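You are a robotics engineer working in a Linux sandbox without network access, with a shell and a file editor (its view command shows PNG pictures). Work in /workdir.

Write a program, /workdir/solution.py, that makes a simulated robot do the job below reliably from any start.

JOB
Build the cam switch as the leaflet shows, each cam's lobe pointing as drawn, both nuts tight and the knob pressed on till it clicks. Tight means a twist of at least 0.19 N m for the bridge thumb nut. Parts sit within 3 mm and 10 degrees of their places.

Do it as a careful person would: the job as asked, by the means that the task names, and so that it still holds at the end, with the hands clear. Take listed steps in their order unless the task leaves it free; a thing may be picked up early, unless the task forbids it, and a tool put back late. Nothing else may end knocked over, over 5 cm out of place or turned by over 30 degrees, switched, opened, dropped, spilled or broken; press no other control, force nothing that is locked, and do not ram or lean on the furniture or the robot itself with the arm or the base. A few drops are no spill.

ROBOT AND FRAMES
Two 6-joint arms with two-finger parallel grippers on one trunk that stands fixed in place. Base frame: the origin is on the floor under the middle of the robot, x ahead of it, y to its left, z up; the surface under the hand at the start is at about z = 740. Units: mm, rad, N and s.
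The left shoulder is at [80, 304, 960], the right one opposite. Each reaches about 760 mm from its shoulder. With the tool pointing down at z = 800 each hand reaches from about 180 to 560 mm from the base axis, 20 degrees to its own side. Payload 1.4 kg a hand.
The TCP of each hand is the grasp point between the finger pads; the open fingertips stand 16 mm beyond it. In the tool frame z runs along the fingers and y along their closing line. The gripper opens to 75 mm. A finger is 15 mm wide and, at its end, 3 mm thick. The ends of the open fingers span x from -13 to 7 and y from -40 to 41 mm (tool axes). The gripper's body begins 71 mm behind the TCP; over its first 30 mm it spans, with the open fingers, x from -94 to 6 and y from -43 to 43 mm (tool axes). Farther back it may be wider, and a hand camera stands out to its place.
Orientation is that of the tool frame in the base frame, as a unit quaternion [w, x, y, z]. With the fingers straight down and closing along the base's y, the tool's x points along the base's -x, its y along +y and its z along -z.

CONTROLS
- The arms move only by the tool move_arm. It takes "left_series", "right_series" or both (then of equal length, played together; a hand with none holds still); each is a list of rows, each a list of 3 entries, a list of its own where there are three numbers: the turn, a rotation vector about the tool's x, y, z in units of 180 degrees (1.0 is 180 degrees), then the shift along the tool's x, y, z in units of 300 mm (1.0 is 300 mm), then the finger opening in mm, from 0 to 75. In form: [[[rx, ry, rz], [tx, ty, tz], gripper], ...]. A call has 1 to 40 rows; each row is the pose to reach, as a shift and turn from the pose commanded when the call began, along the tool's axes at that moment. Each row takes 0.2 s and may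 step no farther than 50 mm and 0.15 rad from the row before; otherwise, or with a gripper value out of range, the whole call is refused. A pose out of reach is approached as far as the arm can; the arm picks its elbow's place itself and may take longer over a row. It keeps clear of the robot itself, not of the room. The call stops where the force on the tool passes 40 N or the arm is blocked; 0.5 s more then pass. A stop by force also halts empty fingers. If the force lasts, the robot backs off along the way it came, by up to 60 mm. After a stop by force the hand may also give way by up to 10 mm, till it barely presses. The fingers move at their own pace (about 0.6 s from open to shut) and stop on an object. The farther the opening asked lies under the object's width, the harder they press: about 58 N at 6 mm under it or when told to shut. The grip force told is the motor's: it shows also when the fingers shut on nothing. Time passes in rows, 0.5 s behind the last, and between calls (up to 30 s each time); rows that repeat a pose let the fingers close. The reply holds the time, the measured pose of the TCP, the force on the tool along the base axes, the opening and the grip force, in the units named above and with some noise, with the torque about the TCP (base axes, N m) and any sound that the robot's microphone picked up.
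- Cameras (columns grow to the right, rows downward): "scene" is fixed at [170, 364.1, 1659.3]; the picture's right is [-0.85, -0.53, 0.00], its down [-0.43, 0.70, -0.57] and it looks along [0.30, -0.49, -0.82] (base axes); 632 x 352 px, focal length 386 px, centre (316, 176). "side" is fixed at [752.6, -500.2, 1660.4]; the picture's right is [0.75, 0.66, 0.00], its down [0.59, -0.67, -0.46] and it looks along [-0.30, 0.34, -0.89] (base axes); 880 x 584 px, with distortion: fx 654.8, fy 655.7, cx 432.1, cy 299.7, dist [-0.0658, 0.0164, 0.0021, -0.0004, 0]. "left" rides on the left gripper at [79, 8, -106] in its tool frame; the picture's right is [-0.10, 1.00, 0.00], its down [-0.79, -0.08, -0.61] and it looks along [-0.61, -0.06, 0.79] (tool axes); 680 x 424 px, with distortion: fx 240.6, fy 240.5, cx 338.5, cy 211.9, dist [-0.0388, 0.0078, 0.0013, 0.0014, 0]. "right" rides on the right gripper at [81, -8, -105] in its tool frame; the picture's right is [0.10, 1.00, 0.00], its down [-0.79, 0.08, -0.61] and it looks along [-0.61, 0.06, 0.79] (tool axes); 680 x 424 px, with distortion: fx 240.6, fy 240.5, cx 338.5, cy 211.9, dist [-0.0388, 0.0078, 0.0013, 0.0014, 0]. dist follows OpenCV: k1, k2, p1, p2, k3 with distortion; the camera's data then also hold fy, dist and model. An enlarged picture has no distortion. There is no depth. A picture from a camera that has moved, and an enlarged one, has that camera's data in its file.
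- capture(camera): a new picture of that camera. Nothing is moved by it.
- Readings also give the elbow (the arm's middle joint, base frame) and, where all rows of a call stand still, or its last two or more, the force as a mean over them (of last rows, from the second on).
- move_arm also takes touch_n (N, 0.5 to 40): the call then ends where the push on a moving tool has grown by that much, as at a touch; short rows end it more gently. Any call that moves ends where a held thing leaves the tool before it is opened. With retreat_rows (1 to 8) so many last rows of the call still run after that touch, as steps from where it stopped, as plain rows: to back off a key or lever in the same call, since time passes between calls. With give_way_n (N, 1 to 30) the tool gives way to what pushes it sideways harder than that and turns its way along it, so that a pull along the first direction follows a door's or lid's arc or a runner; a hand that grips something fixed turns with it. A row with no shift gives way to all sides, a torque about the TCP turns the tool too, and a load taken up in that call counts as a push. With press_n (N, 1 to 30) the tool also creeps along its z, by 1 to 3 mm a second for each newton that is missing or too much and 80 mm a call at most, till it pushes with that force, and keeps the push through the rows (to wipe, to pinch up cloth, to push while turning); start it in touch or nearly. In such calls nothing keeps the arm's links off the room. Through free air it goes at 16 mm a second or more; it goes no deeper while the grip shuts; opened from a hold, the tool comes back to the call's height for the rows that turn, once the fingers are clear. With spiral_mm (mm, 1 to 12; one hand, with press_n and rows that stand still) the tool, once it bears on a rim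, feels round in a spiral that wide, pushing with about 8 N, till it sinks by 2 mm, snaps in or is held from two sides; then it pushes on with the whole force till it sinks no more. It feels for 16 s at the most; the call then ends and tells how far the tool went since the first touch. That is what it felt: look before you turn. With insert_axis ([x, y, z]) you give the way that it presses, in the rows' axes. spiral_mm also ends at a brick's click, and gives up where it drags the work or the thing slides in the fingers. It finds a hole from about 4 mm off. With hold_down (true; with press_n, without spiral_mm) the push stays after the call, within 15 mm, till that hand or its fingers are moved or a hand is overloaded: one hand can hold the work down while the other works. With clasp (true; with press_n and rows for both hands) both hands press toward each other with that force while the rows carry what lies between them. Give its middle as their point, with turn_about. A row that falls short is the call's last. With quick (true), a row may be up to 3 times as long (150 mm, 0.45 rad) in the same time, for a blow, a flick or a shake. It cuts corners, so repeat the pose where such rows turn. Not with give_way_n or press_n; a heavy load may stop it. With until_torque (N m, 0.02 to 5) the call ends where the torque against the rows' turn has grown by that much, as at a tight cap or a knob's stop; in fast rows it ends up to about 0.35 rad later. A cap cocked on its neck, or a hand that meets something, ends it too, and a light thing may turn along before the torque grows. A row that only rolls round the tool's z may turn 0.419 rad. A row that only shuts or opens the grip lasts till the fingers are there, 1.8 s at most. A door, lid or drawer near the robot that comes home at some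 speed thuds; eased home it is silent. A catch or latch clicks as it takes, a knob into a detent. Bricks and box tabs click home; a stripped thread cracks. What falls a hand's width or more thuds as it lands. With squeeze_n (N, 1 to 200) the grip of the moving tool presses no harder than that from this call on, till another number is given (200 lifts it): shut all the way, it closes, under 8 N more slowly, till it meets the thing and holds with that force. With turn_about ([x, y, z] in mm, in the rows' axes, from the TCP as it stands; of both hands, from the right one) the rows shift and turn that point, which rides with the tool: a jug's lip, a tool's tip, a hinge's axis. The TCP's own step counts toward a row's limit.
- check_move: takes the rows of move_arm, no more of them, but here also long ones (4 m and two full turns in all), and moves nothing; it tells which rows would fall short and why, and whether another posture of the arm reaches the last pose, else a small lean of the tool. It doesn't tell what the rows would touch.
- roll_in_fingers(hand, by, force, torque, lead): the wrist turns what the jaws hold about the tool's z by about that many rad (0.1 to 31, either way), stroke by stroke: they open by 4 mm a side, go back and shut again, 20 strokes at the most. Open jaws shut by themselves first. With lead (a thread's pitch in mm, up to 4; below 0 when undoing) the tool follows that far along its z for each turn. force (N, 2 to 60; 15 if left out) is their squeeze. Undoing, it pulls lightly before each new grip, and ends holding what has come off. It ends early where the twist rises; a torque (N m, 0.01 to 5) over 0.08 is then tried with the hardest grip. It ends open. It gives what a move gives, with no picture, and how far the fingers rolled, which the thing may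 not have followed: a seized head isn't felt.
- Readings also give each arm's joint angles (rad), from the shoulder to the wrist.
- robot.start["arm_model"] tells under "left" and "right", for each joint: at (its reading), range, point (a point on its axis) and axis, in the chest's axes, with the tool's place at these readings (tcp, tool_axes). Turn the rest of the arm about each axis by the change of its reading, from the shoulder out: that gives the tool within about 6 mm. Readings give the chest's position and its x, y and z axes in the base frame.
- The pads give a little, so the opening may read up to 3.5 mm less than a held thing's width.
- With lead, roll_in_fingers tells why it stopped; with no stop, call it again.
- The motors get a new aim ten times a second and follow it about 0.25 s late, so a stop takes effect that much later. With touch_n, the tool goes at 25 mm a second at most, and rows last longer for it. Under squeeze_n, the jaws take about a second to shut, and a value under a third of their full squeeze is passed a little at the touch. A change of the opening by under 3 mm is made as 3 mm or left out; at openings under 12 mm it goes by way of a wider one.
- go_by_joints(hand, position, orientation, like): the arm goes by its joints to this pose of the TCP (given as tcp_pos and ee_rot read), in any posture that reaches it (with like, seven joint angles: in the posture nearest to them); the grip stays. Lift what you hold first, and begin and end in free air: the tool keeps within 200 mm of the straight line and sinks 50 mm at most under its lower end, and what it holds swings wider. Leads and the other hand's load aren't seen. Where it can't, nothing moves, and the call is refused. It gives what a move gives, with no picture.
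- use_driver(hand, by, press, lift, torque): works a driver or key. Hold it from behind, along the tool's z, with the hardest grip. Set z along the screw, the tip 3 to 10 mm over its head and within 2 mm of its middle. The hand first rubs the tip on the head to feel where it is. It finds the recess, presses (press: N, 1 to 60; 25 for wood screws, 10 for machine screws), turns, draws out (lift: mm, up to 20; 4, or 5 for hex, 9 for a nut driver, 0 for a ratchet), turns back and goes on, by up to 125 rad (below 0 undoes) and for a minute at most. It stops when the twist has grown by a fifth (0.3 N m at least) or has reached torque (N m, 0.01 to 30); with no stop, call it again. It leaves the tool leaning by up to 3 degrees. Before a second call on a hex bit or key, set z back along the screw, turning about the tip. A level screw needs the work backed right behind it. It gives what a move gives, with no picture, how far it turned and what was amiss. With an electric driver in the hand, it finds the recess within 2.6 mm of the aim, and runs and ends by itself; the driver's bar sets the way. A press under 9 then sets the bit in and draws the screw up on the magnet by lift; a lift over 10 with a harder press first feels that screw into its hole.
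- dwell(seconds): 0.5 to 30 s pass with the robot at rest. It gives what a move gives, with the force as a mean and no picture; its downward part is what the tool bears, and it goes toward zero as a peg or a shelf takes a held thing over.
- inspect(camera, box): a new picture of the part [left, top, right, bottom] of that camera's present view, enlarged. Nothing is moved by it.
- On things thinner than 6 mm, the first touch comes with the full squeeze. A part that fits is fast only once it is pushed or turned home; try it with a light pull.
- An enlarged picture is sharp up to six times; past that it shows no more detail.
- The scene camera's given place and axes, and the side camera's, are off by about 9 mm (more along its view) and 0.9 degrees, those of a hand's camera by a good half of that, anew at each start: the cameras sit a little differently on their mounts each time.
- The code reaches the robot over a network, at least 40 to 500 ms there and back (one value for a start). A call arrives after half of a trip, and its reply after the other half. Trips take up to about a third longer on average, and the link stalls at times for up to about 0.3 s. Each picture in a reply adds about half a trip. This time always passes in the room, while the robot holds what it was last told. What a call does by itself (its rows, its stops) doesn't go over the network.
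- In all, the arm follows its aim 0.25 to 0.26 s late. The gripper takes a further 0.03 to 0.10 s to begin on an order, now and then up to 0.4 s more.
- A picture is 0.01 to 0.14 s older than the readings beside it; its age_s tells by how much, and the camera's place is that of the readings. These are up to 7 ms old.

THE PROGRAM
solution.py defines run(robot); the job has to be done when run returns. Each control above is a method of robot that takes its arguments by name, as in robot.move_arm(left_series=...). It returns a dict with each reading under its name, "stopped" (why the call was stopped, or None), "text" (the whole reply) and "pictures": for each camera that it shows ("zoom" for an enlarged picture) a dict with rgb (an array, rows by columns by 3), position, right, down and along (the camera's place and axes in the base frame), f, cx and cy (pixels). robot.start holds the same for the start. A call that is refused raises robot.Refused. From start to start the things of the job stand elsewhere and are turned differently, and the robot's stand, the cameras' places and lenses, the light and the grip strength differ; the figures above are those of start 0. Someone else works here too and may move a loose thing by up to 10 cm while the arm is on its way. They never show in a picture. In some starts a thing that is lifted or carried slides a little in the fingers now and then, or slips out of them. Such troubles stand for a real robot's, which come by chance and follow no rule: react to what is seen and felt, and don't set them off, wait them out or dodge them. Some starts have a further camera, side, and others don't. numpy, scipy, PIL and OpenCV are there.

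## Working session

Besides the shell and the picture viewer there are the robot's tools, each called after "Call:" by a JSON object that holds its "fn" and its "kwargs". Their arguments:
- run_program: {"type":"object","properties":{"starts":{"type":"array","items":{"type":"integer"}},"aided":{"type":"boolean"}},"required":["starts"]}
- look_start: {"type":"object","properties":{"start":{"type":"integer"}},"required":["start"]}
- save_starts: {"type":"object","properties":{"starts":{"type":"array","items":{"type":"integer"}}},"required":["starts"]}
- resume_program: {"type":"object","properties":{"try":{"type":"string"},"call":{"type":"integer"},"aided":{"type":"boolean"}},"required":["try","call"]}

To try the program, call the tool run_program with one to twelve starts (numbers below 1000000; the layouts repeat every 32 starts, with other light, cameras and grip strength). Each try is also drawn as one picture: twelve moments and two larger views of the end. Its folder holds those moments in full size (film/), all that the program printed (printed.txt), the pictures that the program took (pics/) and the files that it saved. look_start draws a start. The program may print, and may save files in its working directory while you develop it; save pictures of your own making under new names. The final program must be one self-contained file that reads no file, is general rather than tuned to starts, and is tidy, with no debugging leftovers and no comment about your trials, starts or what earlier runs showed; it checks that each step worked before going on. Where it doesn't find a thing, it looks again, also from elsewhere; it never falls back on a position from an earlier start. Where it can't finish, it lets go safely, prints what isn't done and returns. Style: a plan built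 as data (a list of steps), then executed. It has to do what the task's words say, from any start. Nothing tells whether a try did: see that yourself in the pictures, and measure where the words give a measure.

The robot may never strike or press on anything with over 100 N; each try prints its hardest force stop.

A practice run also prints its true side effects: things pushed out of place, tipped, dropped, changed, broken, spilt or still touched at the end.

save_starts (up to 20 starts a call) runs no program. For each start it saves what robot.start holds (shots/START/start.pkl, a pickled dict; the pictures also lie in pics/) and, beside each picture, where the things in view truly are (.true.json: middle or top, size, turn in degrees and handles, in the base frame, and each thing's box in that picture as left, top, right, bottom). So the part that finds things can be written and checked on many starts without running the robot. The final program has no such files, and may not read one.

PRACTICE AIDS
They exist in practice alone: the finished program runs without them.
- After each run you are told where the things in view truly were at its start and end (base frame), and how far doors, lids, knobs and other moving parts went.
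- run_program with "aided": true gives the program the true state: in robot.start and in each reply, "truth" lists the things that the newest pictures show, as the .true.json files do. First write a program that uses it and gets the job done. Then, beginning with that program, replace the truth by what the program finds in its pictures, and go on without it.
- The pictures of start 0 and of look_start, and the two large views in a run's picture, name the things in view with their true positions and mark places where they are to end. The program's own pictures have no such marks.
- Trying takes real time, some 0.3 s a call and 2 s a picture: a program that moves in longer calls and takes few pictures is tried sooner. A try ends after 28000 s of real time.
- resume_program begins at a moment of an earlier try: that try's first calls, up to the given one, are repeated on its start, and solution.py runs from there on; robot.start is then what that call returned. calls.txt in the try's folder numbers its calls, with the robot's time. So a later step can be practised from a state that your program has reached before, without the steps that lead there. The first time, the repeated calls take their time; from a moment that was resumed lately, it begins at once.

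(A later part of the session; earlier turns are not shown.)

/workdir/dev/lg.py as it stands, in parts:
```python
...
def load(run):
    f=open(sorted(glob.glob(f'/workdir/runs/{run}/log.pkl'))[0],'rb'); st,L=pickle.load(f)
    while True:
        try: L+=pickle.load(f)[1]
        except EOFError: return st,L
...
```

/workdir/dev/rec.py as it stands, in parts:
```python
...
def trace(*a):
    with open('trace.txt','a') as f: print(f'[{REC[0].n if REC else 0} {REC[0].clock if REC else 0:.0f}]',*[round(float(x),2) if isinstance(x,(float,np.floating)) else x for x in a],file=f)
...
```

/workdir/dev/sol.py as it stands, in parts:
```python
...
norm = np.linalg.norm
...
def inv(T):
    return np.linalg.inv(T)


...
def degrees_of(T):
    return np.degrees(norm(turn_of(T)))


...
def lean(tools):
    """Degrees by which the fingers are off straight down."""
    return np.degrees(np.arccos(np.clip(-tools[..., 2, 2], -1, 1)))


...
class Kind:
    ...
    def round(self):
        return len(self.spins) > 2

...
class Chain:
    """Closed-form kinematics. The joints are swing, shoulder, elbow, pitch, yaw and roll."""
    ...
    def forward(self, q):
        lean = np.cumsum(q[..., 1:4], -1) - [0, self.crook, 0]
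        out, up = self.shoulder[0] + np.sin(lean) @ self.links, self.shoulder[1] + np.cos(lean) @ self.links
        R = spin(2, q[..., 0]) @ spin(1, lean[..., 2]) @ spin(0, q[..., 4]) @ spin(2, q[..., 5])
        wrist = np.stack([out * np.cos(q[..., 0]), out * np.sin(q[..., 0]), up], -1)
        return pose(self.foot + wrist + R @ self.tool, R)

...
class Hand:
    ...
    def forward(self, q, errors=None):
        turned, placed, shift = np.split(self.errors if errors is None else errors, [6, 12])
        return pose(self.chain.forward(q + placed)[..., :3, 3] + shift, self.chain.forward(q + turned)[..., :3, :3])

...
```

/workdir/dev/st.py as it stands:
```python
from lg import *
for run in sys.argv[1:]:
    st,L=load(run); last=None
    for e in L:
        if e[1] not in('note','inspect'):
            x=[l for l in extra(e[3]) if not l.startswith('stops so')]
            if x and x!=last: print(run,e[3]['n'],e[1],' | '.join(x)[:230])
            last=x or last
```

```bash
cd /workdir/dev; cat rec.py; cat > p1.py <<'E'
from lg import *
for run in sys.argv[1:]:
    st,L=load(run)
    ns=[int(l.split()[0][1:]) for l in open(f'/workdir/runs/{run}/trace.txt') if ' press ' in l][:8]
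    for e in L:
        if e[1]=='move_arm' and e[3]['n'] in ns:
            k=[k for k in e[2] if k.endswith('series')][0]; s=k.split('_')[0]; r=e[3]
            rows=e[2][k]
            print(run,r['n'],s,len(rows),np.array(rows[-1][0])*180,np.array(rows[-1][1])*300,np.array(r[s+'_tcp_pos']),np.array(r[s+'_ee_rot']),np.array(r[s+'_force']),np.array(r[s+'_joint angles']),r['stopped'],r.get('heard'))
E
python3 p1.py 033_start55 033_start58 033_start77 033_start81
```

```text
# ======== dev only
import pickle, time, traceback
np.set_printoptions(precision=2,suppress=True,linewidth=220)
class Rec:
    def __init__(s,robot): s.r=robot; s.start=robot.start; s.Refused=robot.Refused; s.log=[]; s.tag=''; s.n=0; s.clock=0; s.saved=False
    def __getattr__(s,n):
        def f(**kw):
            r=getattr(s.r,n)(**kw); d=dict(r); s.n+=1; s.clock=r.get('clock',s.clock); d['n']=s.n
            d['pictures']={c:{k:(cv2.imencode('.jpg',v,[1,96,cv2.IMWRITE_JPEG_SAMPLING_FACTOR,cv2.IMWRITE_JPEG_SAMPLING_FACTOR_444])[1] if k=='rgb' else v) for k,v in p.items()} for c,p in r.get('pictures',{}).items()}
            s.log.append((s.tag,n,kw,d)); return r
        return f
    def note(s,**kw): s.log.append((s.tag,'note',kw,{'n':s.n}))
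    def save(s):
        with open('log.pkl','ab') as f: pickle.dump((None if s.saved else s.start,s.log),f)
        s.saved=True; s.log=[]
def run(robot):
    robot=Rec(robot); REC.append(robot); t=time.time()
    try: main(robot)
    except Exception: traceback.print_exc(file=__import__('sys').stdout)
    finally: robot.save(); print('real',round(time.time()-t),'cpu',round(time.process_time()),'MB',__import__('resource').getrusage(0).ru_maxrss//1024)
def trace(*a):
    with open('trace.txt','a') as f: print(f'[{REC[0].n if REC else 0} {REC[0].clock if REC else 0:.0f}]',*[round(float(x),2) if isinstance(x,(float,np.floating)) else x for x in a],file=f)
REC=[]
_send=Hand.send
def _logged(self,aims,openings=None,**o):
    q0=self.q; ok=_send(self,aims,openings,**o)
    if REC: REC[0].note(send=self.side,q0=q0,aims=np.array(aims),q1=self.q,ok=ok,tool=self.tool)
    return ok
Hand.send=_logged
_look=Hand.look
def _looked(self,points):
    v=_look(self,points)
    if REC: REC[0].note(look=self.side,cam=v.camera,tool=self.tool,width=self.width,base=self.base,grip=self.grip)
    return v
Hand.look=_looked
033_start55 987 left 5 [-0.03  9.24 -0.13] [48.77  0.31 28.22] [542.1  69.3 849.9] [ 0.19  0.22  0.95 -0.05] [-1.5  0.9  8.6] [ 0.44  0.92  0.    1.01  0.81  1.55 -0.  ] None None
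033_start55 988 left 4 [-0.06  3.71 -0.04] [18.19  0.34 12.35] [541.1  69.8 848.9] [ 0.19  0.22  0.96 -0.05] [-2.4  0.8 12.2] [ 0.44  0.93  0.    1.01  0.81  1.55 -0.  ] None None
033_start55 989 left 4 [-0.05  3.71 -0.03] [17.72  0.32 12.38] [540.6  69.6 848.2] [ 0.19  0.22  0.96 -0.05] [ 3.4 -2.6 18.5] [ 0.44  0.93  0.    1.01  0.81  1.55 -0.  ] None None
033_start55 990 left 4 [-0.05  3.71 -0.03] [17.26  0.31 12.39] [539.   70.8 846. ] [ 0.18  0.22  0.96 -0.05] [-0.2  0.  20.4] [ 0.44  0.93  0.    1.02  0.81  1.55 -0.01] None None
033_start55 991 left 4 [-0.05  3.71 -0.03] [16.79  0.29 12.38] [538.3  71.5 844.2] [ 0.18  0.22  0.96 -0.05] [-5.4  1.5 22.1] [ 0.44  0.93  0.    1.01  0.81  1.55 -0.01] None None
033_start55 992 left 4 [-0.05  3.71 -0.02] [16.33  0.27 12.36] [542.8  68.8 850.8] [ 0.19  0.22  0.95 -0.05] [-1.3  0.5  4.2] [ 0.44  0.92  0.    1.01  0.81  1.55 -0.  ] stopped in row 4 (left hand): the arm was blocked; the commanded pose is now the measured one None
033_start55 1006 left 5 [-0.14 10.02 -0.13] [54.19  0.86 25.78] [542.1  69.  849.8] [ 0.22  0.22  0.95 -0.06] [0.4 0.1 9.6] [ 0.44  0.87  0.    1.12  0.7   1.55 -0.  ] None None
033_start55 1007 left 4 [-0.05  4.01 -0.04] [20.21  0.32 11.61] [541.6  69.8 848.9] [ 0.21  0.22  0.95 -0.06] [-0.3 -0.9 12.3] [ 0.44  0.87  0.    1.13  0.7   1.55 -0.  ] None None
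033_start58 976 left 4 [0.25 6.2  0.05] [28.41 -1.25 31.44] [517.2  91.4 851.1] [ 0.12  0.21  0.97 -0.02] [-1.   0.6  8.7] [0.43 0.97 0.   0.89 1.04 1.59 0.01] None None
033_start58 977 left 4 [0.05 2.49 0.02] [10.64 -0.35 12.81] [516.4  91.1 850. ] [ 0.11  0.21  0.97 -0.02] [-5.7  2.4 11.2] [0.43 0.97 0.   0.89 1.04 1.59 0.01] None None
033_start58 978 left 4 [0.05 2.49 0.02] [10.48 -0.33 12.78] [516.4  91.6 848.9] [ 0.11  0.21  0.97 -0.02] [-1.6  0.4 16.4] [0.43 0.98 0.   0.89 1.04 1.59 0.01] None None
033_start58 979 left 4 [0.05 2.49 0.01] [10.31 -0.31 12.74] [516.4  91.3 847.2] [ 0.11  0.21  0.97 -0.02] [ 0.5 -1.3 19.5] [0.43 0.98 0.   0.89 1.04 1.59 0.01] None snap
033_start58 991 left 4 [0.49 6.22 0.05] [28.39 -1.97 31.34] [517.3  91.6 851. ] [ 0.12  0.21  0.97 -0.02] [ 3.5 -2.2  9.7] [0.43 0.97 0.   0.9  1.04 1.59 0.01] None None
033_start58 992 left 4 [0.05 2.47 0.02] [10.56 -0.36 12.8 ] [516.6  91.4 850. ] [ 0.11  0.21  0.97 -0.02] [-2.8  1.8 12. ] [0.43 0.97 0.   0.9  1.04 1.59 0.01] None None
033_start58 993 left 4 [0.05 2.47 0.02] [10.39 -0.34 12.77] [516.2  90.9 849.3] [ 0.11  0.21  0.97 -0.02] [ 1.3  0.  15.8] [0.44 0.97 0.   0.9  1.04 1.59 0.01] None None
033_start58 994 left 4 [0.05 2.47 0.02] [10.23 -0.33 12.74] [515.8  91.  848.4] [ 0.11  0.21  0.97 -0.02] [-0.6 -1.7 19.6] [0.44 0.98 0.   0.9  1.04 1.59 0.01] None None
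033_start77 1114 left 4 [ 0.19  4.9  -0.14] [19.96 -0.39 31.73] [496.1  80.1 850.5] [ 0.08  0.24  0.97 -0.02] [-2.9  1.2  9.5] [ 0.47  0.99  0.    0.86  1.13  1.57 -0.02] None None
033_start77 1115 left 4 [ 0.03  1.97 -0.01] [ 7.65 -0.06 12.83] [495.9  80.3 849.8] [ 0.08  0.24  0.97 -0.02] [-5.2  2.1 12.2] [ 0.47  0.99  0.    0.86  1.13  1.57 -0.02] None None
033_start77 1116 left 4 [ 0.03  1.97 -0.01] [ 7.6  -0.06 12.8 ] [495.8  80.6 849.3] [ 0.08  0.24  0.97 -0.02] [-2.3  1.  16.6] [ 0.47  0.99  0.    0.86  1.13  1.57 -0.02] None None
033_start77 1117 left 4 [ 0.03  1.97 -0.01] [ 7.55 -0.06 12.76] [495.2  80.5 848.7] [ 0.08  0.24  0.97 -0.02] [ 3.4 -0.8 22.2] [ 0.47  0.99  0.    0.86  1.13  1.57 -0.02] None None
033_start77 1118 left 4 [ 0.03  1.97 -0.01] [ 7.51 -0.06 12.73] [494.2  80.9 847. ] [ 0.07  0.24  0.97 -0.02] [-1.  -1.  24.2] [ 0.47  0.99  0.    0.87  1.13  1.57 -0.02] None None
033_start77 1119 left 4 [ 0.03  1.97 -0.01] [ 7.46 -0.06 12.7 ] [492.7  81.3 843.5] [ 0.07  0.24  0.97 -0.02] [-2.7  1.8 28.3] [ 0.47  1.    0.    0.87  1.13  1.57 -0.02] None snap
033_start81 922 left 5 [ 0.07 10.2  -0.11] [54.79 -0.48 25.15] [514.8  21.8 855. ] [ 0.22  0.27  0.93 -0.07] [ 5.  -3.1 10.1] [ 0.54  0.84  0.    1.15  0.68  1.54 -0.02] None None
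033_start81 923 left 4 [ 0.02  4.08 -0.08] [20.48  0.   11.41] [513.6  22.4 853.3] [ 0.21  0.27  0.94 -0.07] [-1.1 -0.5 11.5] [ 0.54  0.84  0.    1.15  0.69  1.54 -0.02] None None
033_start81 924 left 4 [ 0.02  4.08 -0.07] [19.94 -0.   11.47] [512.4  22.  851.7] [ 0.21  0.28  0.94 -0.07] [ 3.1 -1.5 18. ] [ 0.55  0.85  0.    1.16  0.69  1.54 -0.02] None None
033_start81 925 left 4 [ 0.02  4.08 -0.07] [19.39 -0.01 11.5 ] [511.9  23.1 850.2] [ 0.21  0.28  0.94 -0.07] [-0.3 -0.2 19.2] [ 0.54  0.85  0.    1.16  0.69  1.54 -0.02] None None
033_start81 926 left 4 [ 0.02  4.08 -0.06] [18.85 -0.01 11.51] [510.4  23.7 847.7] [ 0.21  0.28  0.94 -0.07] [-1.2  1.1 21. ] [ 0.55  0.85  0.    1.16  0.69  1.54 -0.02] None None
033_start81 927 left 4 [ 0.03  4.08 -0.06] [18.31 -0.02 11.51] [515.3  22.2 854.9] [ 0.22  0.27  0.93 -0.07] [-0.9  1.   3.7] [ 0.54  0.84  0.    1.16  0.68  1.55 -0.02] stopped in row 4 (left hand): the arm was blocked; the commanded pose is now the measured one snap
```

```bash
cd /workdir/dev; cat > p2.py <<'E'
from lg import *
import os
for d in sorted(glob.glob('/workdir/runs/03[13]*'))+sorted(glob.glob('/workdir/runs/029*')):
    run=os.path.basename(d)
    ns=[int(l.split()[0][1:]) for l in open(f'{d}/trace.txt') if ' press ' in l]
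    if not ns: continue
    st,L=load(run); last=None; rows=[]
    for e in L:
        if e[1]=='move_arm': last=e
        if e[1]=='note' and 'send' in e[2] and e[3]['n'] in ns:
            k=e[2]; s=k['send']; r=last[3]; ch=Chain(st,s)
            qq=k['q1'] if k['ok'] else k['q0']
            A,B=ch.forward(k['aims'][-1]),ch.forward(qq)
            rows.append(f"{run} {r['n']} {s} lag {np.round(k['aims'][-1]-qq,3)} d {norm(A[:3,3]-B[:3,3]):.0f} ang {degrees_of(inv(A)@B):.1f} tilt {lean(B):.0f} F {r[s+'_force'][2]} {(r['stopped'] or '')[:18]} {r.get('heard') or ''}")
    if run=='033_start55': print('\n'.join(x for i,x in enumerate(rows) if 'stopped' in x or (i+1<len(rows) and 'stopped' in rows[i+1])))
    else: print('\n'.join(rows[-2:]))
E
python3 p2.py
```

```text
031_start42 965 left lag [ 0.    0.1   0.07  0.06 -0.01  0.  ] d 80 ang 13.1 tilt 18 F 15.3  
031_start42 966 left lag [ 0.    0.12  0.08  0.08 -0.01  0.  ] d 97 ang 16.0 tilt 18 F 19.3  snap
031_start47 1064 right lag [-0.    0.13  0.08  0.09  0.    0.  ] d 102 ang 17.0 tilt 19 F 19.6  
031_start47 1065 right lag [-0.    0.16  0.07  0.12  0.   -0.  ] d 118 ang 20.2 tilt 19 F 23.3  snap
031_start48 939 left lag [-0.    0.14  0.09  0.02 -0.02  0.  ] d 95 ang 13.8 tilt 11 F 22.6  
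031_start48 940 left lag [ 0.    0.16  0.09  0.02 -0.02  0.01] d 108 ang 15.8 tilt 11 F 25.1  snap
031_start51 873 left lag [ 0.    0.06  0.03  0.03  0.   -0.  ] d 43 ang 6.8 tilt 16 F 7.8  
031_start51 874 left lag [-0.    0.08  0.04  0.04  0.01 -0.  ] d 59 ang 9.5 tilt 16 F 11.5  snap
033_start54 952 right lag [-0.    0.1   0.05  0.    0.   -0.  ] d 66 ang 8.9 tilt 10 F 16.0  
033_start54 953 right lag [ 0.    0.12  0.07  0.    0.   -0.  ] d 79 ang 10.8 tilt 10 F 19.4  snap
033_start55 991 left lag [ 0.    0.16  0.1   0.14 -0.01 -0.  ] d 132 ang 22.4 tilt 22 F 22.1  
033_start55 992 left lag [ 0.    0.18  0.11  0.16 -0.01 -0.  ] d 152 ang 26.1 tilt 22 F 4.2 stopped in row 4 ( 
033_start55 1010 left lag [ 0.    0.16  0.1   0.17 -0.01 -0.  ] d 139 ang 24.2 tilt 24 F 23.3  
033_start55 1011 left lag [ 0.    0.18  0.11  0.2  -0.01 -0.  ] d 161 ang 28.2 tilt 24 F 4.5 stopped in row 4 ( 
033_start55 1029 left lag [ 0.    0.16  0.1   0.17 -0.01 -0.  ] d 141 ang 24.4 tilt 25 F 23.9  
033_start55 1030 left lag [ 0.    0.19  0.11  0.2  -0.01 -0.  ] d 162 ang 28.5 tilt 25 F 3.9 stopped in row 4 ( 
033_start55 1048 left lag [ 0.    0.16  0.09  0.17 -0.    0.  ] d 140 ang 24.4 tilt 25 F 24.9  
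033_start55 1049 left lag [ 0.    0.19  0.11  0.2  -0.01  0.  ] d 161 ang 28.4 tilt 25 F 4.0 stopped in row 4 ( 
033_start55 1067 left lag [ 0.    0.16  0.1   0.17 -0.01 -0.  ] d 141 ang 24.4 tilt 25 F 23.5  
033_start55 1068 left lag [ 0.    0.18  0.11  0.2  -0.01 -0.  ] d 162 ang 28.5 tilt 25 F 3.9 stopped in row 4 ( 
033_start55 1086 left lag [ 0.    0.17  0.08  0.18 -0.01 -0.  ] d 140 ang 24.7 tilt 25 F 23.7  
033_start55 1087 left lag [ 0.    0.19  0.1   0.21 -0.01 -0.  ] d 161 ang 28.7 tilt 25 F 3.1 stopped in row 4 ( 
033_start55 1105 left lag [ 0.    0.16  0.1   0.17 -0.   -0.  ] d 140 ang 24.3 tilt 25 F 23.8  
033_start55 1106 left lag [ 0.    0.18  0.11  0.2  -0.01 -0.  ] d 161 ang 28.3 tilt 25 F 4.6 stopped in row 4 ( 
033_start55 1124 left lag [ 0.    0.17  0.09  0.18 -0.01 -0.  ] d 141 ang 24.9 tilt 25 F 24.5  
033_start55 1125 left lag [ 0.    0.19  0.1   0.21 -0.01 -0.  ] d 162 ang 28.9 tilt 25 F 4.6 stopped in row 4 ( 
033_start55 1143 left lag [ 0.    0.16  0.1   0.17 -0.01 -0.  ] d 141 ang 24.4 tilt 25 F 23.4  
033_start55 1144 left lag [ 0.    0.18  0.11  0.2  -0.01 -0.  ] d 162 ang 28.4 tilt 25 F 3.9 stopped in row 4 ( 
033_start55 1162 left lag [ 0.    0.16  0.09  0.17 -0.    0.  ] d 139 ang 24.2 tilt 24 F 25.1  
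033_start55 1163 left lag [ 0.    0.18  0.11  0.2  -0.01  0.  ] d 161 ang 28.2 tilt 24 F 4.6 stopped in row 4 ( 
033_start55 1181 left lag [ 0.    0.16  0.1   0.17 -0.01 -0.  ] d 140 ang 24.3 tilt 24 F 23.5  
033_start55 1182 left lag [ 0.    0.18  0.11  0.2  -0.01 -0.  ] d 161 ang 28.2 tilt 24 F 3.9 stopped in row 4 ( 
033_start55 1200 left lag [ 0.    0.16  0.1   0.14 -0.01 -0.  ] d 132 ang 22.4 tilt 22 F 22.1  
033_start55 1201 left lag [ 0.    0.18  0.11  0.16 -0.01 -0.  ] d 152 ang 26.2 tilt 22 F 4.1 stopped in row 4 ( 
033_start55 1219 left lag [-0.    0.16  0.09  0.17 -0.01  0.  ] d 139 ang 24.3 tilt 25 F 25.1  
033_start55 1220 left lag [-0.    0.19  0.11  0.2  -0.01  0.  ] d 160 ang 28.3 tilt 25 F 3.8 stopped in row 4 ( 
033_start55 1238 left lag [ 0.    0.16  0.09  0.18 -0.   -0.  ] d 140 ang 24.7 tilt 25 F 23.2  
033_start55 1239 left lag [ 0.    0.19  0.1   0.21 -0.01 -0.  ] d 162 ang 28.7 tilt 25 F 3.1 stopped in row 4 ( 
033_start55 1258 left lag [-0.    0.18  0.11  0.2  -0.01 -0.  ] d 157 ang 28.0 tilt 24 F 27.2  
033_start55 1259 left lag [-0.    0.2   0.12  0.23 -0.01 -0.  ] d 178 ang 32.0 tilt 24 F 4.1 stopped in row 3 ( snap
033_start56 1087 left lag [ 0.    0.13  0.08  0.1   0.   -0.  ] d 106 ang 17.8 tilt 20 F 19.1  
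033_start56 1088 left lag [ 0.    0.15  0.1   0.12  0.   -0.  ] d 122 ang 20.6 tilt 20 F 22.4  snap
033_start57 915 right lag [ 0.    0.12  0.06 -0.07  0.01 -0.01] d 67 ang 6.0 tilt 3 F 19.5  
033_start57 916 right lag [-0.    0.14  0.07 -0.08  0.01 -0.01] d 79 ang 7.0 tilt 3 F 22.6  snap
033_start58 996 left lag [ 0.    0.17  0.09  0.04  0.01 -0.  ] d 114 ang 17.3 tilt 12 F 25.8  
033_start58 997 left lag [ 0.    0.19  0.1   0.05  0.01 -0.  ] d 130 ang 19.8 tilt 12 F 4.1 stopped in row 4 ( 
033_start69 937 left lag [-0.    0.15  0.1   0.08  0.01 -0.  ] d 115 ang 18.7 tilt 17 F 23.9  
033_start69 938 left lag [-0.    0.17  0.11  0.1   0.01 -0.  ] d 129 ang 21.4 tilt 17 F 27.4  snap
033_start75 925 right lag [-0.    0.16  0.08  0.07 -0.02  0.01] d 110 ang 17.4 tilt 16 F 23.7  
033_start75 926 right lag [ 0.    0.17  0.1   0.07 -0.02  0.01] d 122 ang 19.3 tilt 15 F 27.3  snap
033_start77 1118 left lag [ 0.    0.15  0.07 -0.01  0.   -0.  ] d 91 ang 12.1 tilt 9 F 24.2  
033_start77 1119 left lag [ 0.    0.17  0.08 -0.01  0.   -0.  ] d 102 ang 13.5 tilt 8 F 28.3  snap
033_start78 950 left lag [-0.    0.06  0.02 -0.03 -0.    0.  ] d 30 ang 2.7 tilt 3 F 12.5  
033_start78 951 left lag [ 0.    0.07  0.03 -0.04 -0.    0.  ] d 41 ang 3.7 tilt 3 F 11.1  snap
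033_start81 926 left lag [ 0.    0.16  0.09  0.19 -0.01  0.  ] d 139 ang 24.8 tilt 25 F 21.0  
033_start81 927 left lag [ 0.    0.18  0.11  0.21 -0.01  0.  ] d 160 ang 28.9 tilt 25 F 3.7 stopped in row 4 ( snap
033_start82 1256 right lag [-0.    0.09  0.05  0.1  -0.01  0.  ] d 81 ang 13.7 tilt 26 F 13.1  
033_start82 1257 right lag [-0.    0.11  0.07  0.12 -0.01  0.  ] d 101 ang 17.2 tilt 26 F 16.5  snap
033_start84 917 right lag [-0.    0.15  0.07  0.03 -0.01  0.  ] d 96 ang 14.0 tilt 11 F 23.4  
033_start84 918 right lag [-0.    0.17  0.08  0.03 -0.01  0.  ] d 108 ang 15.9 tilt 11 F 25.3  snap
029_start37 1491 left lag [ 0.    0.13  0.07  0.09  0.   -0.  ] d 101 ang 16.7 tilt 18 F 20.5  
029_start37 1492 left lag [ 0.    0.15  0.08  0.1   0.   -0.  ] d 116 ang 19.3 tilt 18 F 23.1  snap
029_start41 977 right lag [ 0.    0.1   0.06  0.06  0.01 -0.  ] d 82 ang 13.3 tilt 18 F 15.0  
029_start41 978 right lag [-0.    0.13  0.07  0.08  0.01 -0.  ] d 98 ang 16.1 tilt 18 F 19.7  snap
```

```bash
cd /workdir; cat src/70_grips.py src/90_plan.py
```

```text
# ---------------------------------------------------------------- choosing grips
# Every choice has a cost that stands for its risk; what cannot be done costs inf.

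REST_SPOTS = [(345, y, TABLE) for y in (-170, 0, 170)]
REST_COST = 2.0
HOVER = 14.0
MOST_LEAN = 52
STROKE_STEP = 5  # degrees
TIP_CORNERS = np.array([(7, 0, 16), (-5, 0, 16)]) - PAD
WOBBLES = np.array([about(PAD, R) for R in (rx(0), rx(8), rx(-8), rz(10), rz(-10))])
WOBBLE_COSTS = np.array([0, 0.7, 0.7, 0.7, 0.7])


@cache
def gripper_points(opening):
    return gripper_shape(opening, True).samples(5, 5)


@cache
def assembly(count):
    """The base with the parts of the first so many steps on it. They have some play, so their edges count less."""
    shape = base_shape()
    for step in PLAN[:count]:
        shape.add(step.kind.shape, step.seat, 0.2)
    return shape


@cache
def skyline(count):
    return assembly(count).samples(9, np.array([2.5, 2.5, 1e3]))


def reach_cost(hand, tools):
    cost = np.full(tools.shape[:-2], np.inf)
    upright = lean(tools) < MOST_LEAN
    slack = hand.slack(tools[upright])
    cost[upright] = np.where(slack > 0.02, np.maximum(0, 0.6 - 3 * slack), np.inf)
    return cost


def rise(tools, opening, floor):
    """How far tools have to rise to clear a floor; what lies farther from the tips keeps more distance."""
    local = gripper_points(round(opening))
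    points = local @ tools[:, :3, :3].transpose(0, 2, 1) + tools[:, None, :3, 3]
    return (floor(points) - points[..., 2] + 0.06 * (16 - local[:, 2])).max(1, initial=-np.inf)


def floor_round(hand, foot, surroundings):
    def floor(points):
        x, y, _ = np.moveaxis(np.abs(at(inv(hand.base), points)), -1, 0)
        base = BASE_HEIGHT + np.select([(x < 68) & (y < 28), (x < 75) & (y < 45)], [104, 16], -50)
        return np.maximum(foot[2] + surroundings(points - foot), base)
    return floor


def upward(tools):
    """The steepest way out of a grip: square to the closing line."""
    way = UP - tools[..., 2, 1, None] * tools[..., :3, 1]
    return way / np.maximum(norm(way, axis=-1, keepdims=True), 1e-6)


def grasps(hand, kind, T, tools, later, surroundings):
    """Rates tool poses, indexed [..., jaw, roll], for taking a part at pose T.

    Gives their costs, the poses raised clear of the floor, and the openings to come with."""
    floor = floor_round(hand, kind.foot(T), surroundings)
    width, half, cost = (np.broadcast_to(data, tools.shape[:-2]).copy() for data in kind.jaw_data)
    cost += later + reach_cost(hand, tools) + np.maximum(0, lean(tools) - 25) / 50 + 1.5 * tools[..., 2, 1] ** 2
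    cost[cost > np.sort(cost, axis=None)[:1200][-1]] = np.inf
    tools, openings = tools.copy(), width + 16
    for size in np.unique(width[np.isfinite(cost)]):
        some = np.isfinite(cost) & (width == size)
        way = upward(tools[some])
        shut, tight, roomy, wide = (rise(tools[some], size + 2 * gap, floor) / way[:, 2] for gap in (0, 4.5, 8, 12))
        lift = np.maximum(np.maximum(shut, tight) + 1, 0)
        overlap = half[some] - lift - (TIP_CORNERS @ tools[some][:, :3, :3].transpose(0, 2, 1) @ way[..., None]).min((1, 2))
        cost[some] += np.where(overlap > 2.5, 0.15 * np.maximum(0, 7 - overlap), np.inf)
        cost[some] += 0.6 * (roomy > lift) + 0.2 * (wide > lift) + 0.05 * np.maximum(0, lift - 4)
        openings[some] -= 7 * (roomy > lift)
        tools[some] = shifted(tools[some], way * (lift - np.clip(6.5 - overlap, 0, 2.5))[:, None])
    return cost, tools, openings


@cache
def rests_of(kind):
    """The poses in which a part may be set down on the table, and by how much it may lean there."""
    rests = [(kind.lying(np.array(spot, float), yaw @ face), play) for spot in REST_SPOTS
             for yaw in rz(np.arange(0, 360, 30)) for face, play in kind.faces if play]
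    return tuple(np.array(column) for column in zip(*rests))


@cache
def rest_costs(hand, kind):
    return np.array([grasps(hand, kind, T, T @ kind.grips, 0, bare_table)[0] for T in rests_of(kind)[0]])


def seatings(hand, number, grips, width):
    """Rates grips for seating a step's part, with the part's face and the posts in sight.

    Gives costs and the heights to let go at, by spin and grip."""
    step = PLAN[number]
    tools = step.seat @ step.kind.spins[:, None] @ grips
    cost = reach_cost(hand, hand.base @ tools) + reach_cost(hand, hand.base @ shifted(tools, UP * (step.travel + 2 * HOVER)))
    edge_on = np.degrees(np.arccos(-tools[..., 2, :3] @ unit(PAD - hand.mount[:3, 3])))
    hiding = step.kind.radius + 35 - norm((tools @ hand.mount)[..., :2, 3] - step.seat[:2, 3], axis=-1)
    cost += np.maximum(0, lean(tools) - 20) / 25 + (np.maximum(0, edge_on - 60) + np.maximum(0, hiding)) / 8
    cost[cost > np.sort(cost, axis=None)[:400][-1]] = np.inf
    some, drop = np.isfinite(cost), np.full(cost.shape, step.stop)
    for opening in (width + 2.5, width + 13):
        shape, low = gripper_shape(round(opening * 2) / 2, True), []
        for T in inv(tools[some]):
            enter, leave = shape.crossings(at(T, skyline(number)), T[:3, 2], 0.8)
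            low.append(-np.min(enter, where=enter < leave, initial=np.inf))
        around = rise(tools[some], opening, lambda p: np.where((np.abs(p[..., :2]) < [85, 55]).all(-1), PLATE_TOP, CLUTTER))
        drop[some] = np.max([drop[some], low, around], axis=0)
    return np.where(drop <= step.most_drop, cost + drop / 20, np.inf), drop


def best_stroke(hands, step):
    """The hand and the run of grips with which it turns a round part on its post best: far, and with little lean."""
    angles, tilts, options = np.arange(75, -76, -STROKE_STEP), np.arange(0, 45, 3), []
    half = len(angles) // 2
    for hand in hands:
        seat = hand.base @ step.seat
        outward = heading(seat[:3, 3] - hand.chain.foot) - heading(seat[:3, 0])
        grips = pose([0, 0, 11.5], rz(angles) @ pointing(outward, tilts)[:, None]) @ pose(-PAD)
        free = np.minimum(*(hand.slack(shifted(seat, UP * height) @ grips) for height in (0, step.stop + 1))) > 0.04
        free[:, half] &= hand.slack(shifted(seat, UP * (step.travel + HOVER)) @ grips[:, half]) > 0
        for tilt, run, count in zip(tilts, grips, np.cumprod((free & free[:, ::-1])[:, half:], 1).sum(1)):
            if count > 4:
                options.append((tilt / 25 + 10 / count, hand, run[half - count + 1:half + count]))
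    if not options:
        raise Trouble(f"the {step.kind.name} cannot be reached on its post")
    return min(options, key=lambda option: option[0])[1:]


class Route:
    """The cost that is left once a hand has a step's part in some grip, with rests on the table if need be."""

    def __init__(self, hands, number):
        self.number, self.kind = number, PLAN[number].kind
        kind, plays = self.kind, rests_of(self.kind)[1][:, None, None]
        seated = {hand: np.array([seatings(hand, number, grips, width)[0].min(0)
                                  for grips, (width,) in zip(kind.grips, kind.jaw_data[0])]) for hand in hands}
        release = {hand: np.min([np.where(abs(tip) <= plays, np.roll(rest_costs(hand, kind), tip // 6, -1) + abs(tip) / 40, np.inf)
                                 for tip in range(-24, 25, 6)], axis=0) for hand in hands}
        self.left = {hand: seated[hand][kind.held_as] for hand in hands}
        for _ in range(4):
            self.from_rest = REST_COST + np.min([(rest_costs(hand, kind) + self.left[hand]).min((1, 2)) for hand in hands], axis=0)
            for hand in hands:
                self.left[hand] = np.minimum(seated[hand], (release[hand] + self.from_rest[:, None, None]).min(0))[kind.held_as]

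    def grasp(self, hand, T, surroundings, tried, near=None):
        """The best way to take the part at pose T, as (cost, tool pose, opening).

        It keeps away from the tool poses that were tried before, and close to the one given as near."""
        def angle_to(other):
            return np.arccos(np.clip(((tools[..., :3, :3] * other[:3, :3]).sum((-1, -2)) - 1) / 2, -1, 1))

        tools = (T @ self.kind.spins)[:, None, None, None] @ self.kind.grips @ WOBBLES[:, None, None]
        later = self.left[hand] + WOBBLE_COSTS[:, None, None] + (0 if near is None else 0.5 * angle_to(near))
        for other in tried:
            later = later + np.maximum(0, 1 - 1.5 * angle_to(other) - norm(tools[..., :3, 3] - other[:3, 3], axis=-1) / 100)
        cost, tools, openings = grasps(hand, self.kind, T, tools, later, surroundings)
        best = np.unravel_index(cost.argmin(), cost.shape)
        return cost[best], tools[best], openings[best]

    def seating(self, hand):
        """The best way to seat the held part, as (cost, spin, height over the seat to let go at)."""
        cost, drop = seatings(hand, self.number, hand.grip[None], hand.width + 2)
        return cost.min(), self.kind.spins[cost.argmin()], drop.flat[cost.argmin()]

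    def resting(self, hand):
        """The best way to set the held part down, as (cost, tool pose, pose it will lie in).

        Where none leads on to the seat, it is laid down anyhow."""
        kind, tool = self.kind, pose([345, hand.sign * 170, TABLE], pointing(0, 10))
        lift = max(TABLE - kind.lowest(tool @ inv(hand.grip)), *rise(tool[None], hand.width + 12, lambda points: TABLE))
        options = [(1e3, shifted(tool, UP * lift), None)]
        spun = kind.spins @ hand.grip
        grip = spun[np.argmax(np.abs(spun[:, 1, 1]))] if kind.round else hand.grip
        for rest, play, later in zip(*rests_of(kind), self.from_rest):
            if np.isfinite(later):
                tools = rest @ grip @ pose(PAD) @ pose(R=ry(np.arange(-play, play + 1, 6))) @ pose(-PAD)
                parts = tools @ inv(grip)
                tips = np.degrees(np.arccos(np.clip((parts @ inv(rest))[:, 2, 2], -1, 1)))
                tools = shifted(tools, np.outer([TABLE - kind.lowest(T) for T in parts], UP))
                fall = np.maximum(rise(tools, hand.width + 12, floor_round(hand, kind.foot(rest), bare_table)), 0)
                cost = later + reach_cost(hand, tools) + tips / 40 + np.maximum(0, lean(tools) - 25) / 50
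                cost += np.where(fall < 8, np.maximum(fall - 3, 0) / 5, np.inf)
                options.append((cost.min(), shifted(tools, np.outer(fall, UP))[cost.argmin()], rest))
        return min(options, key=lambda option: option[0])


# ---------------------------------------------------------------- the plan

@dataclass(frozen=True, eq=False)
class Step:
    kind: Kind
    seat: np.ndarray  # the part's pose on the finished base
    tip: float  # the height of the posts that it goes over
    play: float  # how far off it may be when it meets them
    finish: object  # what is done once it is on them
    stop: float = 0.0  # how high over its seat it comes to rest by itself

    @property
    def travel(self):
        return self.tip - self.seat[2, 3]

    @property
    def most_drop(self):
        return min(self.travel - 6, 40)


def leaflet():
    """The steps as the leaflet shows them. The lobes' headings count from the base's x."""
    steps = []
    for row, (cam, lobe) in enumerate([(RED_CAM, 90), (YELLOW_CAM, -90), (BLUE_CAM, 0), (WHITE_CAM, -90)]):
        height = 12.2 + row * 15.2
        steps += [Step(BARRIER, pose([*PIN_CENTRE, height]), PIN_TIP, 0.6, Builder.settle),
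                  Step(SWITCH, pose([*PIN_CENTRE, height + 5.15]), PIN_TIP, 0.6, Builder.settle),
                  Step(cam, pose([*SHAFT, 13.2 + row * 15.3], rz(lobe)), SHAFT_TIP, 1.3, Builder.settle)]
    steps.append(Step(BRIDGE, pose([0, 0, SHOULDER]), STUD_TIP, 1.0, Builder.settle))
    steps += [Step(NUT, pose([*stud, SHOULDER + 7.7]), STUD_TIP, 0.9, Builder.screw_home, 6.0) for stud in STUDS]
    steps.append(Step(KNOB, pose([*SHAFT, SHOULDER + 8.15]), SHAFT_TIP, 0.7, Builder.press_home, 1.2))
    return steps


PLAN = leaflet()


def run(robot):
    Builder(robot).build()
```

```bash
cd /workdir/dev; cat mkres.py x_main.py x_lim.py build.sh; grep -n "^\[98[0-9]\|^\[97[0-9]" ../runs/033_start55/trace.txt
```

```text
# mkres.py RUN:N ... -> dev/x_res.py (state after call N; N=sK means start of step K)
from lg import *
import base64,zlib
items=[]
for a in sys.argv[1:]:
    run,n=a.split(':'); st,L=load(run)
    S=[(e[3]['n'],e[2]['state']) for e in L if e[1]=='note' and 'state' in e[2]]
    if n[0]=='s': n=[k for k,s in S if s['number']==int(n[1:])][0]
    n=int(n); near=[k for k,s in S if abs(k-n)<8]
    assert n in near,near
    state=[s for k,s in S if k==n][-1]
    r=[e[3] for e in L if e[1]!='note' and e[3]['n']==n][0]
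    sig=np.r_[r['left_tcp_pos'],r['right_tcp_pos']] if 'left_tcp_pos' in r else np.tile(r['pictures']['zoom']['position'],2)
    st=dict(st); st['pictures']={c:{**p,'rgb':p['rgb'].shape} for c,p in st['pictures'].items() if c in('left','right')}
    last=[e[3] for e in L if e[1]!='note' and e[3]['n']<=n and 'left_tcp_pos' in e[3]][-1]
    sig=np.r_[last['left_tcp_pos'],last['right_tcp_pos']]
    for h in state['hands']: h.setdefault('reply',{k:v for k,v in last.items() if k!='pictures'})
    items.append((sig,n,st,state)); print(run,n,'step',state['number'])
open('/workdir/dev/x_res.py','w').write('RES=%r\n'%base64.b64encode(zlib.compress(pickle.dumps(items))).decode())
def state_of(b): return dict(number=b.number,hands=[{k:v for k,v in vars(h).items() if k not in('robot','chain','lens','reply')}|{'reply':{k:v for k,v in h.reply.items() if k not in('pictures','arm_model')}} for h in b.hands],
    more={k:v for k,v in vars(b).items() if k not in('robot','hands','route','number','placer')},placer=b.placer and b.hands.index(b.placer))
BUILDER=[]
def note_state(**kw):
    if BUILDER: REC[0].note(state=state_of(BUILDER[0])|kw,**kw)
_do=Builder.do_step
class Done(BaseException): pass
def _stepped(self,*a):
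    r=REC[0]; note_state(step=self.number); r.tag=f's{self.number}'; trace('=== step',self.number,self.kind.name)
    if self.number>=LIMIT: raise Done
    _do(self,*a); r.save()
Builder.do_step=_stepped
_fol=Hand.follow
def _followed(self,*a,**k):
    _fol(self,*a,**k); note_state(midstep=True)
KEEP=[]
_att=Builder.attempt
def _attempt(self,a):
    if KEEP and (k:=KEEP.pop()): self.rest,self.last_seen,self.placer=k
    return _att(self,a)
Builder.attempt=_attempt
Hand.follow=_followed
def signature(r):
    return np.array(r['left_tcp_pos']+r['right_tcp_pos'] if isinstance(r.get('left_tcp_pos'),list) else np.r_[r['left_tcp_pos'],r['right_tcp_pos']]) if 'left_tcp_pos' in r else np.tile(r['pictures']['zoom']['position'],2)
RES=None; EXPERIMENT=None
def main(robot):
    global calibrate
    robot.tag='calib'
    if 'arm_model' not in robot.start or (RES and robot.start.get('clock')!=0):
        import base64,zlib
        items=pickle.loads(zlib.decompress(base64.b64decode(RES)))
        sig,n,start,state=min(items,key=lambda it:norm(it[0]-signature(robot.start)))
        print('resumed at',n,'sig miss',norm(sig-signature(robot.start)))
        for p in start['pictures'].values(): p['rgb']=np.zeros(p['rgb'],np.uint8)
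        robot.start=start; robot.n=n
        b=Builder(robot); b.number=state['number']; vars(b).update(state.get('more',{}))
        for h,s in zip(b.hands,state['hands']): vars(h).update(s)
        calibrate=lambda *a:None
        if state.get('placer') is not None: b.placer=b.hands[state['placer']]
        KEEP.append((b.rest,b.last_seen,b.placer) if state.get('midstep') else None)
    else: b=Builder(robot)
    BUILDER.append(b)
    try: EXPERIMENT(b) if EXPERIMENT else b.build()
    except Done: pass
LIMIT=99
#!/bin/bash
cd /workdir; cat src/*.py > dev/sol.py; cat dev/sol.py "$@" > solution.py; python3 -c "import ast;ast.parse(open('solution.py').read())"
766:[970 1949]  base 0.69 [-0.17  0.19  0.12] [0.02 0.   0.01]
767:[970 1949]  grip 0.72 22.6 [-0.05  0.18 -0.05] [ 0.01  0.02 -0.01]
768:[970 1949] gap 6.71 [0.05 2.03] [ 0.34  0.69 -0.05] 0.79
769:[970 1949]   lineup 0 0.93 [ 0.67  0.13 -0.21  0.09] -6.71
770:[971 1952]   lineup 1 0.36 [ 0.68  0.05 -0.07  0.07] -6.82
771:[973 1952]  base 0.69 [ 0.53 -0.17  0.17] [ 0.03  0.02 -0.03]
772:[973 1952]  grip 0.74 22.6 [ 0.02 -0.02 -0.  ] [ 0.   -0.03  0.02]
773:[973 1952] gap 6.71 [-0.31  1.53] [0.21 0.76 0.04] 0.78
774:[973 1952]   lineup 0 0.29 [ 0.67  0.04 -0.05  0.09] -6.71
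775:[976 1956]  base 0.71 [-1.02 -0.28 -0.18] [-0.06 -0.06 -0.01]
776:[976 1956]  grip 0.74 22.6 [ 0.14 -0.42  0.16] [0.05 0.03 0.67]
777:[976 1956] entered [ 0.2  -0.14 -8.95] [-0.8   0.46  0.09]
778:[980 1961]  base 0.67 [ 1.22  1.25 -0.05] [0.02 0.02 0.09]
779:[980 1961] SEAT 15 0.75 [ 0.19 -0.01  1.5 ] [ 0.18  0.07 -0.12]
780:[984 1971]  base 0.66 [-0.37  1.4   0.36] [ 0.22  0.12 -0.04]
781:[987 1978] press 10 [-1.5, 0.9, 8.6] None
782:[988 1980] press 14 [-2.4, 0.8, 12.2] None
783:[989 1981] press 18 [3.4, -2.6, 18.5] None
```

```bash
cd /workdir/dev; python3 st.py $(cd ../runs; ls -d 033*) | grep -v "heard: snap$" | cut -c1-220; grep -h TROUBLE ../runs/033*/trace.txt | sed 's/^\[[0-9 ]*\] //' | sort | uniq -c | sort -rn
```

```text
033_start55 992 move_arm stopped in row 4 (left hand): the arm was blocked; the commanded pose is now the measured one
033_start55 1259 move_arm heard: snap | stopped in row 3 (left hand): the arm was blocked; the commanded pose is now the measured one
033_start57 599 move_arm heard: thud | stopped in row 6 (left hand): the held thing left the tool; the commanded pose is now the measured one
033_start58 997 move_arm stopped in row 4 (left hand): the arm was blocked; the commanded pose is now the measured one
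033_start78 595 move_arm stopped in row 5 (left hand): the held thing left the tool; the commanded pose is now the measured one
033_start78 613 move_arm stopped in row 6 (left hand): the held thing left the tool; the commanded pose is now the measured one
033_start81 927 move_arm heard: snap | stopped in row 4 (left hand): the arm was blocked; the commanded pose is now the measured one
      5 TROUBLE the bridge cannot be made out in the hand
      3 TROUBLE the left arm was stopped on its way
      2 TROUBLE there is no room to take the bridge
      2 TROUBLE the switch is no longer where it was seen
      2 TROUBLE the switch cannot be made out in the hand
      2 TROUBLE the base is not where it was
      1 TROUBLE the white cam is no longer where it was seen
      1 TROUBLE the switch does not go over its posts
      1 TROUBLE the knob is no longer where it was seen
      1 TROUBLE the bridge has slipped out
      1 TROUBLE the bridge has slid in the fingers
```

```bash
cd /workdir; cat dev/t.sh; for s in 57 78 69; do echo "#### $s"; awk '/=== step 12/,/=== step 13/' runs/033_start$s/trace.txt | grep -v "lineup\| base " | cut -c1-170 | head -60; done
```

```text
#!/bin/bash
# t.sh RUN FROM TO : trace lines for calls FROM..TO
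awk -v a=$2 -v b=$3 '{n=substr($1,2)+0; if (n>=a && n<=b) print}' /workdir/runs/$1/trace.txt | grep -v "lineup" | sed 's/  */ /g; s/\[ /[/g; s/^\[\([0-9]*\) [0-9]*\]/\1/' | cut -c1-${4:-130}
#### 57
[542 824] === step 12 bridge
[545 832] spot bridge [ 604.75 -284.99  753.  ] 0.87 True
[545 832] fetch bridge right [ inf 2.09] [ 606.68 -284.91  747.43] 0.98 24.67 45.7
[547 841] again 0.94 [ 0.02 -0.88  0.12] [0.51 0.24 0.51]
[549 844] again 0.93 [-0.54  0.21 -0.31] [ 0.09  0.22 -0.09]
[550 847] sunk 6.47 [-0.56  0.89 -0.42]
[551 848] closed 29.0 50.2
[553 850]  grip 0.44 29.0 [-1.99  0.87  2.47] [ 2.65  1.43 -0.36]
[553 850] TROUBLE the bridge cannot be made out in the hand
[553 850] route 12 right 0.86 0.0 2.25
[555 860] down [-1.3  -1.09 -2.57]
[557 863] fetch bridge right [2.28 0.14] [ 345. -170.  740.] 0.0 12.0 45.7
[559 867] again 0.73 [ 4.06 -9.94  0.9 ] [-0.2   0.42 -0.41]
[561 870] again 0.93 [ 0.12  0.4  -0.6 ] [-0.02 -0.33  0.3 ]
[563 871] again 0.92 [-0.12  0.08 -0.14] [ 0.07 -0.05 -0.  ]
[564 873] sunk 8.06 [-0.57 -0.29 -1.03]
[565 875] closed 29.4 50.2
[567 878]  grip 0.88 29.4 [0.03 0.19 0.22] [ 0.2  -0.21 -0.01]
[567 878] route 12 right 0.0 0.0 2.15
[570 884]  grip 0.59 29.4 [-0.27  0.65  0.33] [ 0.71 -0.7  -0.6 ]
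[570 884] gap 34.28 [-3.09  6.09] [ 3.63  1.96 -0.85] 0.45
[573 887]  grip 0.8 29.4 [ 0.4  -0.54 -1.66] [-0.32 -1.67  0.49]
[573 887] gap 7.77 [-1.71 -0.2 ] [ 0.48 -1.06  0.7 ] 1.9
[576 889]  grip 0.78 29.4 [-0.01 -0.04 -0.01] [-0.14  0.01 -0.  ]
[576 889] gap 7.67 [-1.77  1.28] [ 0.68 -1.12 -0.09] 1.88
[579 892]  grip 0.76 29.4 [-0.29 -0.05 -0.15] [-0.32  0.79 -0.02]
[579 892] entered [  0.7   -0.47 -12.24] [-0.98 -1.81 -0.14]
[580 895] slide [ 0.33 -0.29  0.65] [ 0.03 -0.19 -0.13]
[584 899] SEAT 12 0.88 [ 0.98 -0.34  0.39] [ 0.15 -0.11  0.04]
[584 899] === step 13 thumb nut
#### 78
[577 895] === step 12 bridge
[583 910] spot bridge [ 471.36 -245.1   753.  ] 0.4 False
[584 910] spot bridge [455.46 -34.76 753.  ] 0.88 True
[584 910] fetch bridge left [0.29 2.31] [445.52 -33.76 748.  ] 0.89 23.69 45.7
[587 926] again 0.93 [-1.21  1.27  1.59] [ 0.16 -0.42  0.09]
[589 928] again 0.94 [-0.74 -1.07  0.16] [ 0.08 -0.1  -0.07]
[590 931] sunk 7.15 [0.87 0.21 1.7 ]
[591 933] sunk 1.7 [-0.3   1.16 -1.7 ]
[592 934] closed 29.2 55.0
[594 937]  grip 0.81 29.2 [0.85 0.   0.06] [-0.07 -0.06  0.03]
[594 937] route 12 left 0.15 0.0 2.05
[595 939] TROUBLE the left arm was stopped on its way
[602 951] spot bridge [455.55 -42.32 753.  ] 0.93 True
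[602 951] fetch bridge left [0.98 2.95] [450.72 -40.52 748.6 ] 1.04 23.95 45.7
[605 965] again 0.93 [-2.16  0.06  1.28] [-1.68  0.32  0.11]
[607 967] again 0.94 [-0.96 -0.74  0.1 ] [ 0.14 -0.16 -0.06]
[608 970] sunk 6.4 [1.23 0.36 1.88]
[609 972] sunk 1.88 [ 0.18  1.2  -1.62]
[610 973] closed 29.2 54.5
[612 975]  grip 0.82 29.2 [ 0.01  0.02 -0.02] [ 0.5  -0.02  0.59]
[612 975] route 12 left 0.14 0.0 2.05
[613 978] TROUBLE the left arm was stopped on its way
[620 990] spot bridge [473.34 -42.47 753.  ] 0.89 True
[620 990] fetch bridge left [0.54 2.14] [474.11 -43.79 748.2 ] 0.59 17.97 45.7
[623 1004] again 0.94 [-2.17  0.86  2.08] [-0.02 -0.6   0.1 ]
[625 1006] again 0.92 [-1.26 -1.33 -0.12] [-0.16  0.12 -0.13]
[626 1009] sunk 5.63 [-0.27  0.68  1.06]
[627 1011] sunk 1.06 [-1.1   1.14 -1.24]
[628 1013] closed 28.9 54.7
[630 1015]  grip 0.86 28.9 [ 0.71 -0.05 -0.28] [-0.06 -0.24 -0.35]
[630 1015] route 12 left 0.0 0.0 2.05
[633 1019]  grip 0.85 28.9 [-0.23 -0.02  0.34] [0.03 0.19 0.04]
[633 1019] gap 33.81 [2.08 4.85] [ 4.02 -1.15  0.  ] 0.58
[636 1022]  grip 0.83 28.9 [ 0.04 -0.03 -0.06] [ 0.04  0.01 -0.03]
[636 1022] gap 8.53 [0.45 1.1 ] [ 0.97 -0.37  0.15] 0.18
[639 1024]  grip 0.84 28.9 [ 0.04  0.01 -0.03] [-0.02 -0.04  0.02]
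[639 1024] gap 8.5 [0.75 1.72] [ 1.05 -0.45  0.15] 0.13
[642 1027]  grip 0.78 28.9 [-0.04  0.04 -0.05] [-0.09  0.3  -0.06]
[642 1027] entered [-0.42 -0.63 -8.57] [-0.56  0.5   0.01]
[643 1030] slide [-1.2   0.31  4.59] [-0.07  0.24  0.03]
[644 1032] slide [-0.65  0.44  2.61] [0.   0.16 0.05]
[645 1035] slide [-0.27  0.27  2.61] [0.   0.16 0.05]
[648 1037]  grip 0.66 28.9 [ 0.02 -0.03 -0.55] [0.19 1.83 0.13]
[650 1041] stall [-0.26  0.1  -1.41] [0.04 2.2  0.12]
[654 1044] SEAT 12 0.85 [-0.22  0.24  0.1 ] [0.04 0.08 0.2 ]
[654 1044] === step 13 thumb nut
#### 69
[484 778] === step 12 bridge
[488 789] spot bridge [ 596.54 -134.74  753.  ] 0.85 True
[488 789] fetch bridge right [ inf 3.82] [ 598.93 -134.81  747.04] 0.67 36.37 45.7
[490 799] again 0.82 [-1.41  1.72 -1.03] [1.61 0.41 0.18]
[492 801] again 0.93 [-0.23 -1.18 -0.27] [-1.14 -0.02 -0.2 ]
[493 804] sunk 6.82 [1.53 1.38 2.87]
[494 807] sunk 2.87 [0.57 1.77 0.88]
[495 808] closed 29.4 57.6
[497 811]  grip 0.83 29.4 [-0.91 -2.57 -0.14] [ 0.09 -0.2   4.31]
[497 811] route 12 right 2.03 0.0 5.01
[500 815]  grip 0.78 29.4 [1.03 0.15 0.03] [-0.13 -0.3  -0.15]
[500 815] gap 29.52 [0.52 4.6 ] [ 0.63  1.07 -0.53] 1.24
[503 819]  grip 0.76 29.4 [ 0.07  0.07 -0.18] [-0.07 -0.32 -0.15]
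[503 819] gap 8.55 [ 2.63 -0.48] [-0.23 -0.43 -0.24] 0.26
[508 824]  grip 0.76 29.4 [-0.01  0.07 -0.16] [ 0.   -0.24 -0.12]
[508 824] gap 3.5 [ 2.23 -1.26] [-0.28 -0.35 -0.22] 0.1
[513 828]  grip 0.76 29.4 [ 0.    0.04 -0.03] [ 0.01 -0.05 -0.07]
[513 828] gap 1.98 [ 1.41 -1.2 ] [-0.12 -0.14 -0.1 ] 0.25
[516 832]  grip 0.75 29.4 [ 0.03  0.04 -0.05] [-0.   -0.09 -0.04]
[516 832] gap 6.36 [-0.58 -0.08] [ 0.09  0.17 -0.15] 0.28
[519 836]  grip 0.52 29.4 [-4.05  0.26 -1.15] [-0.15 -0.   -0.16]
[519 836] entered [-2.78 -0.06 -7.61] [-0.38 -0.79 -0.35]
[520 839] slide [-2.53  0.3   5.52] [0.32 0.4  0.13]
[521 842] slide [-2.97  0.56  5.37] [0.34 0.64 0.14]
[524 844]  grip 0.51 29.4 [ 1.39 -0.92  2.49] [-0.42  0.49  0.24]
[528 851] stall [-1.81 -1.55  7.42] [-0.19  1.05  0.7 ]
[529 854] slide [-1.97 -1.16  7.27] [-0.12  0.84  0.49]
[532 856]  grip 0.52 29.4 [ 0.59 -0.11  0.35] [-0.05  0.04  0.18]
[536 863] stall [-1.6  -1.95  7.35] [-0.2   0.78  0.8 ]
[537 865] slide [-1.86 -1.94  7.53] [-0.19  0.6   0.72]
[540 868]  grip 0.5 29.4 [ 0.13  0.11 -0.18] [ 0.09 -0.2  -0.06]
[544 875] stall [-1.14 -1.16  6.57] [-0.29  0.36  0.77]
[548 879] SEAT 12 0.58 [-0.2  -0.61  7.32] [ 0.09 -0.45 -0.1 ]
[557 890] TROUBLE the bridge has slipped out
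[560 894] SEAT 12 0.72 [0.29 0.44 0.39] [0.09 0.03 0.04]
[560 894] === step 13 thumb nut
```

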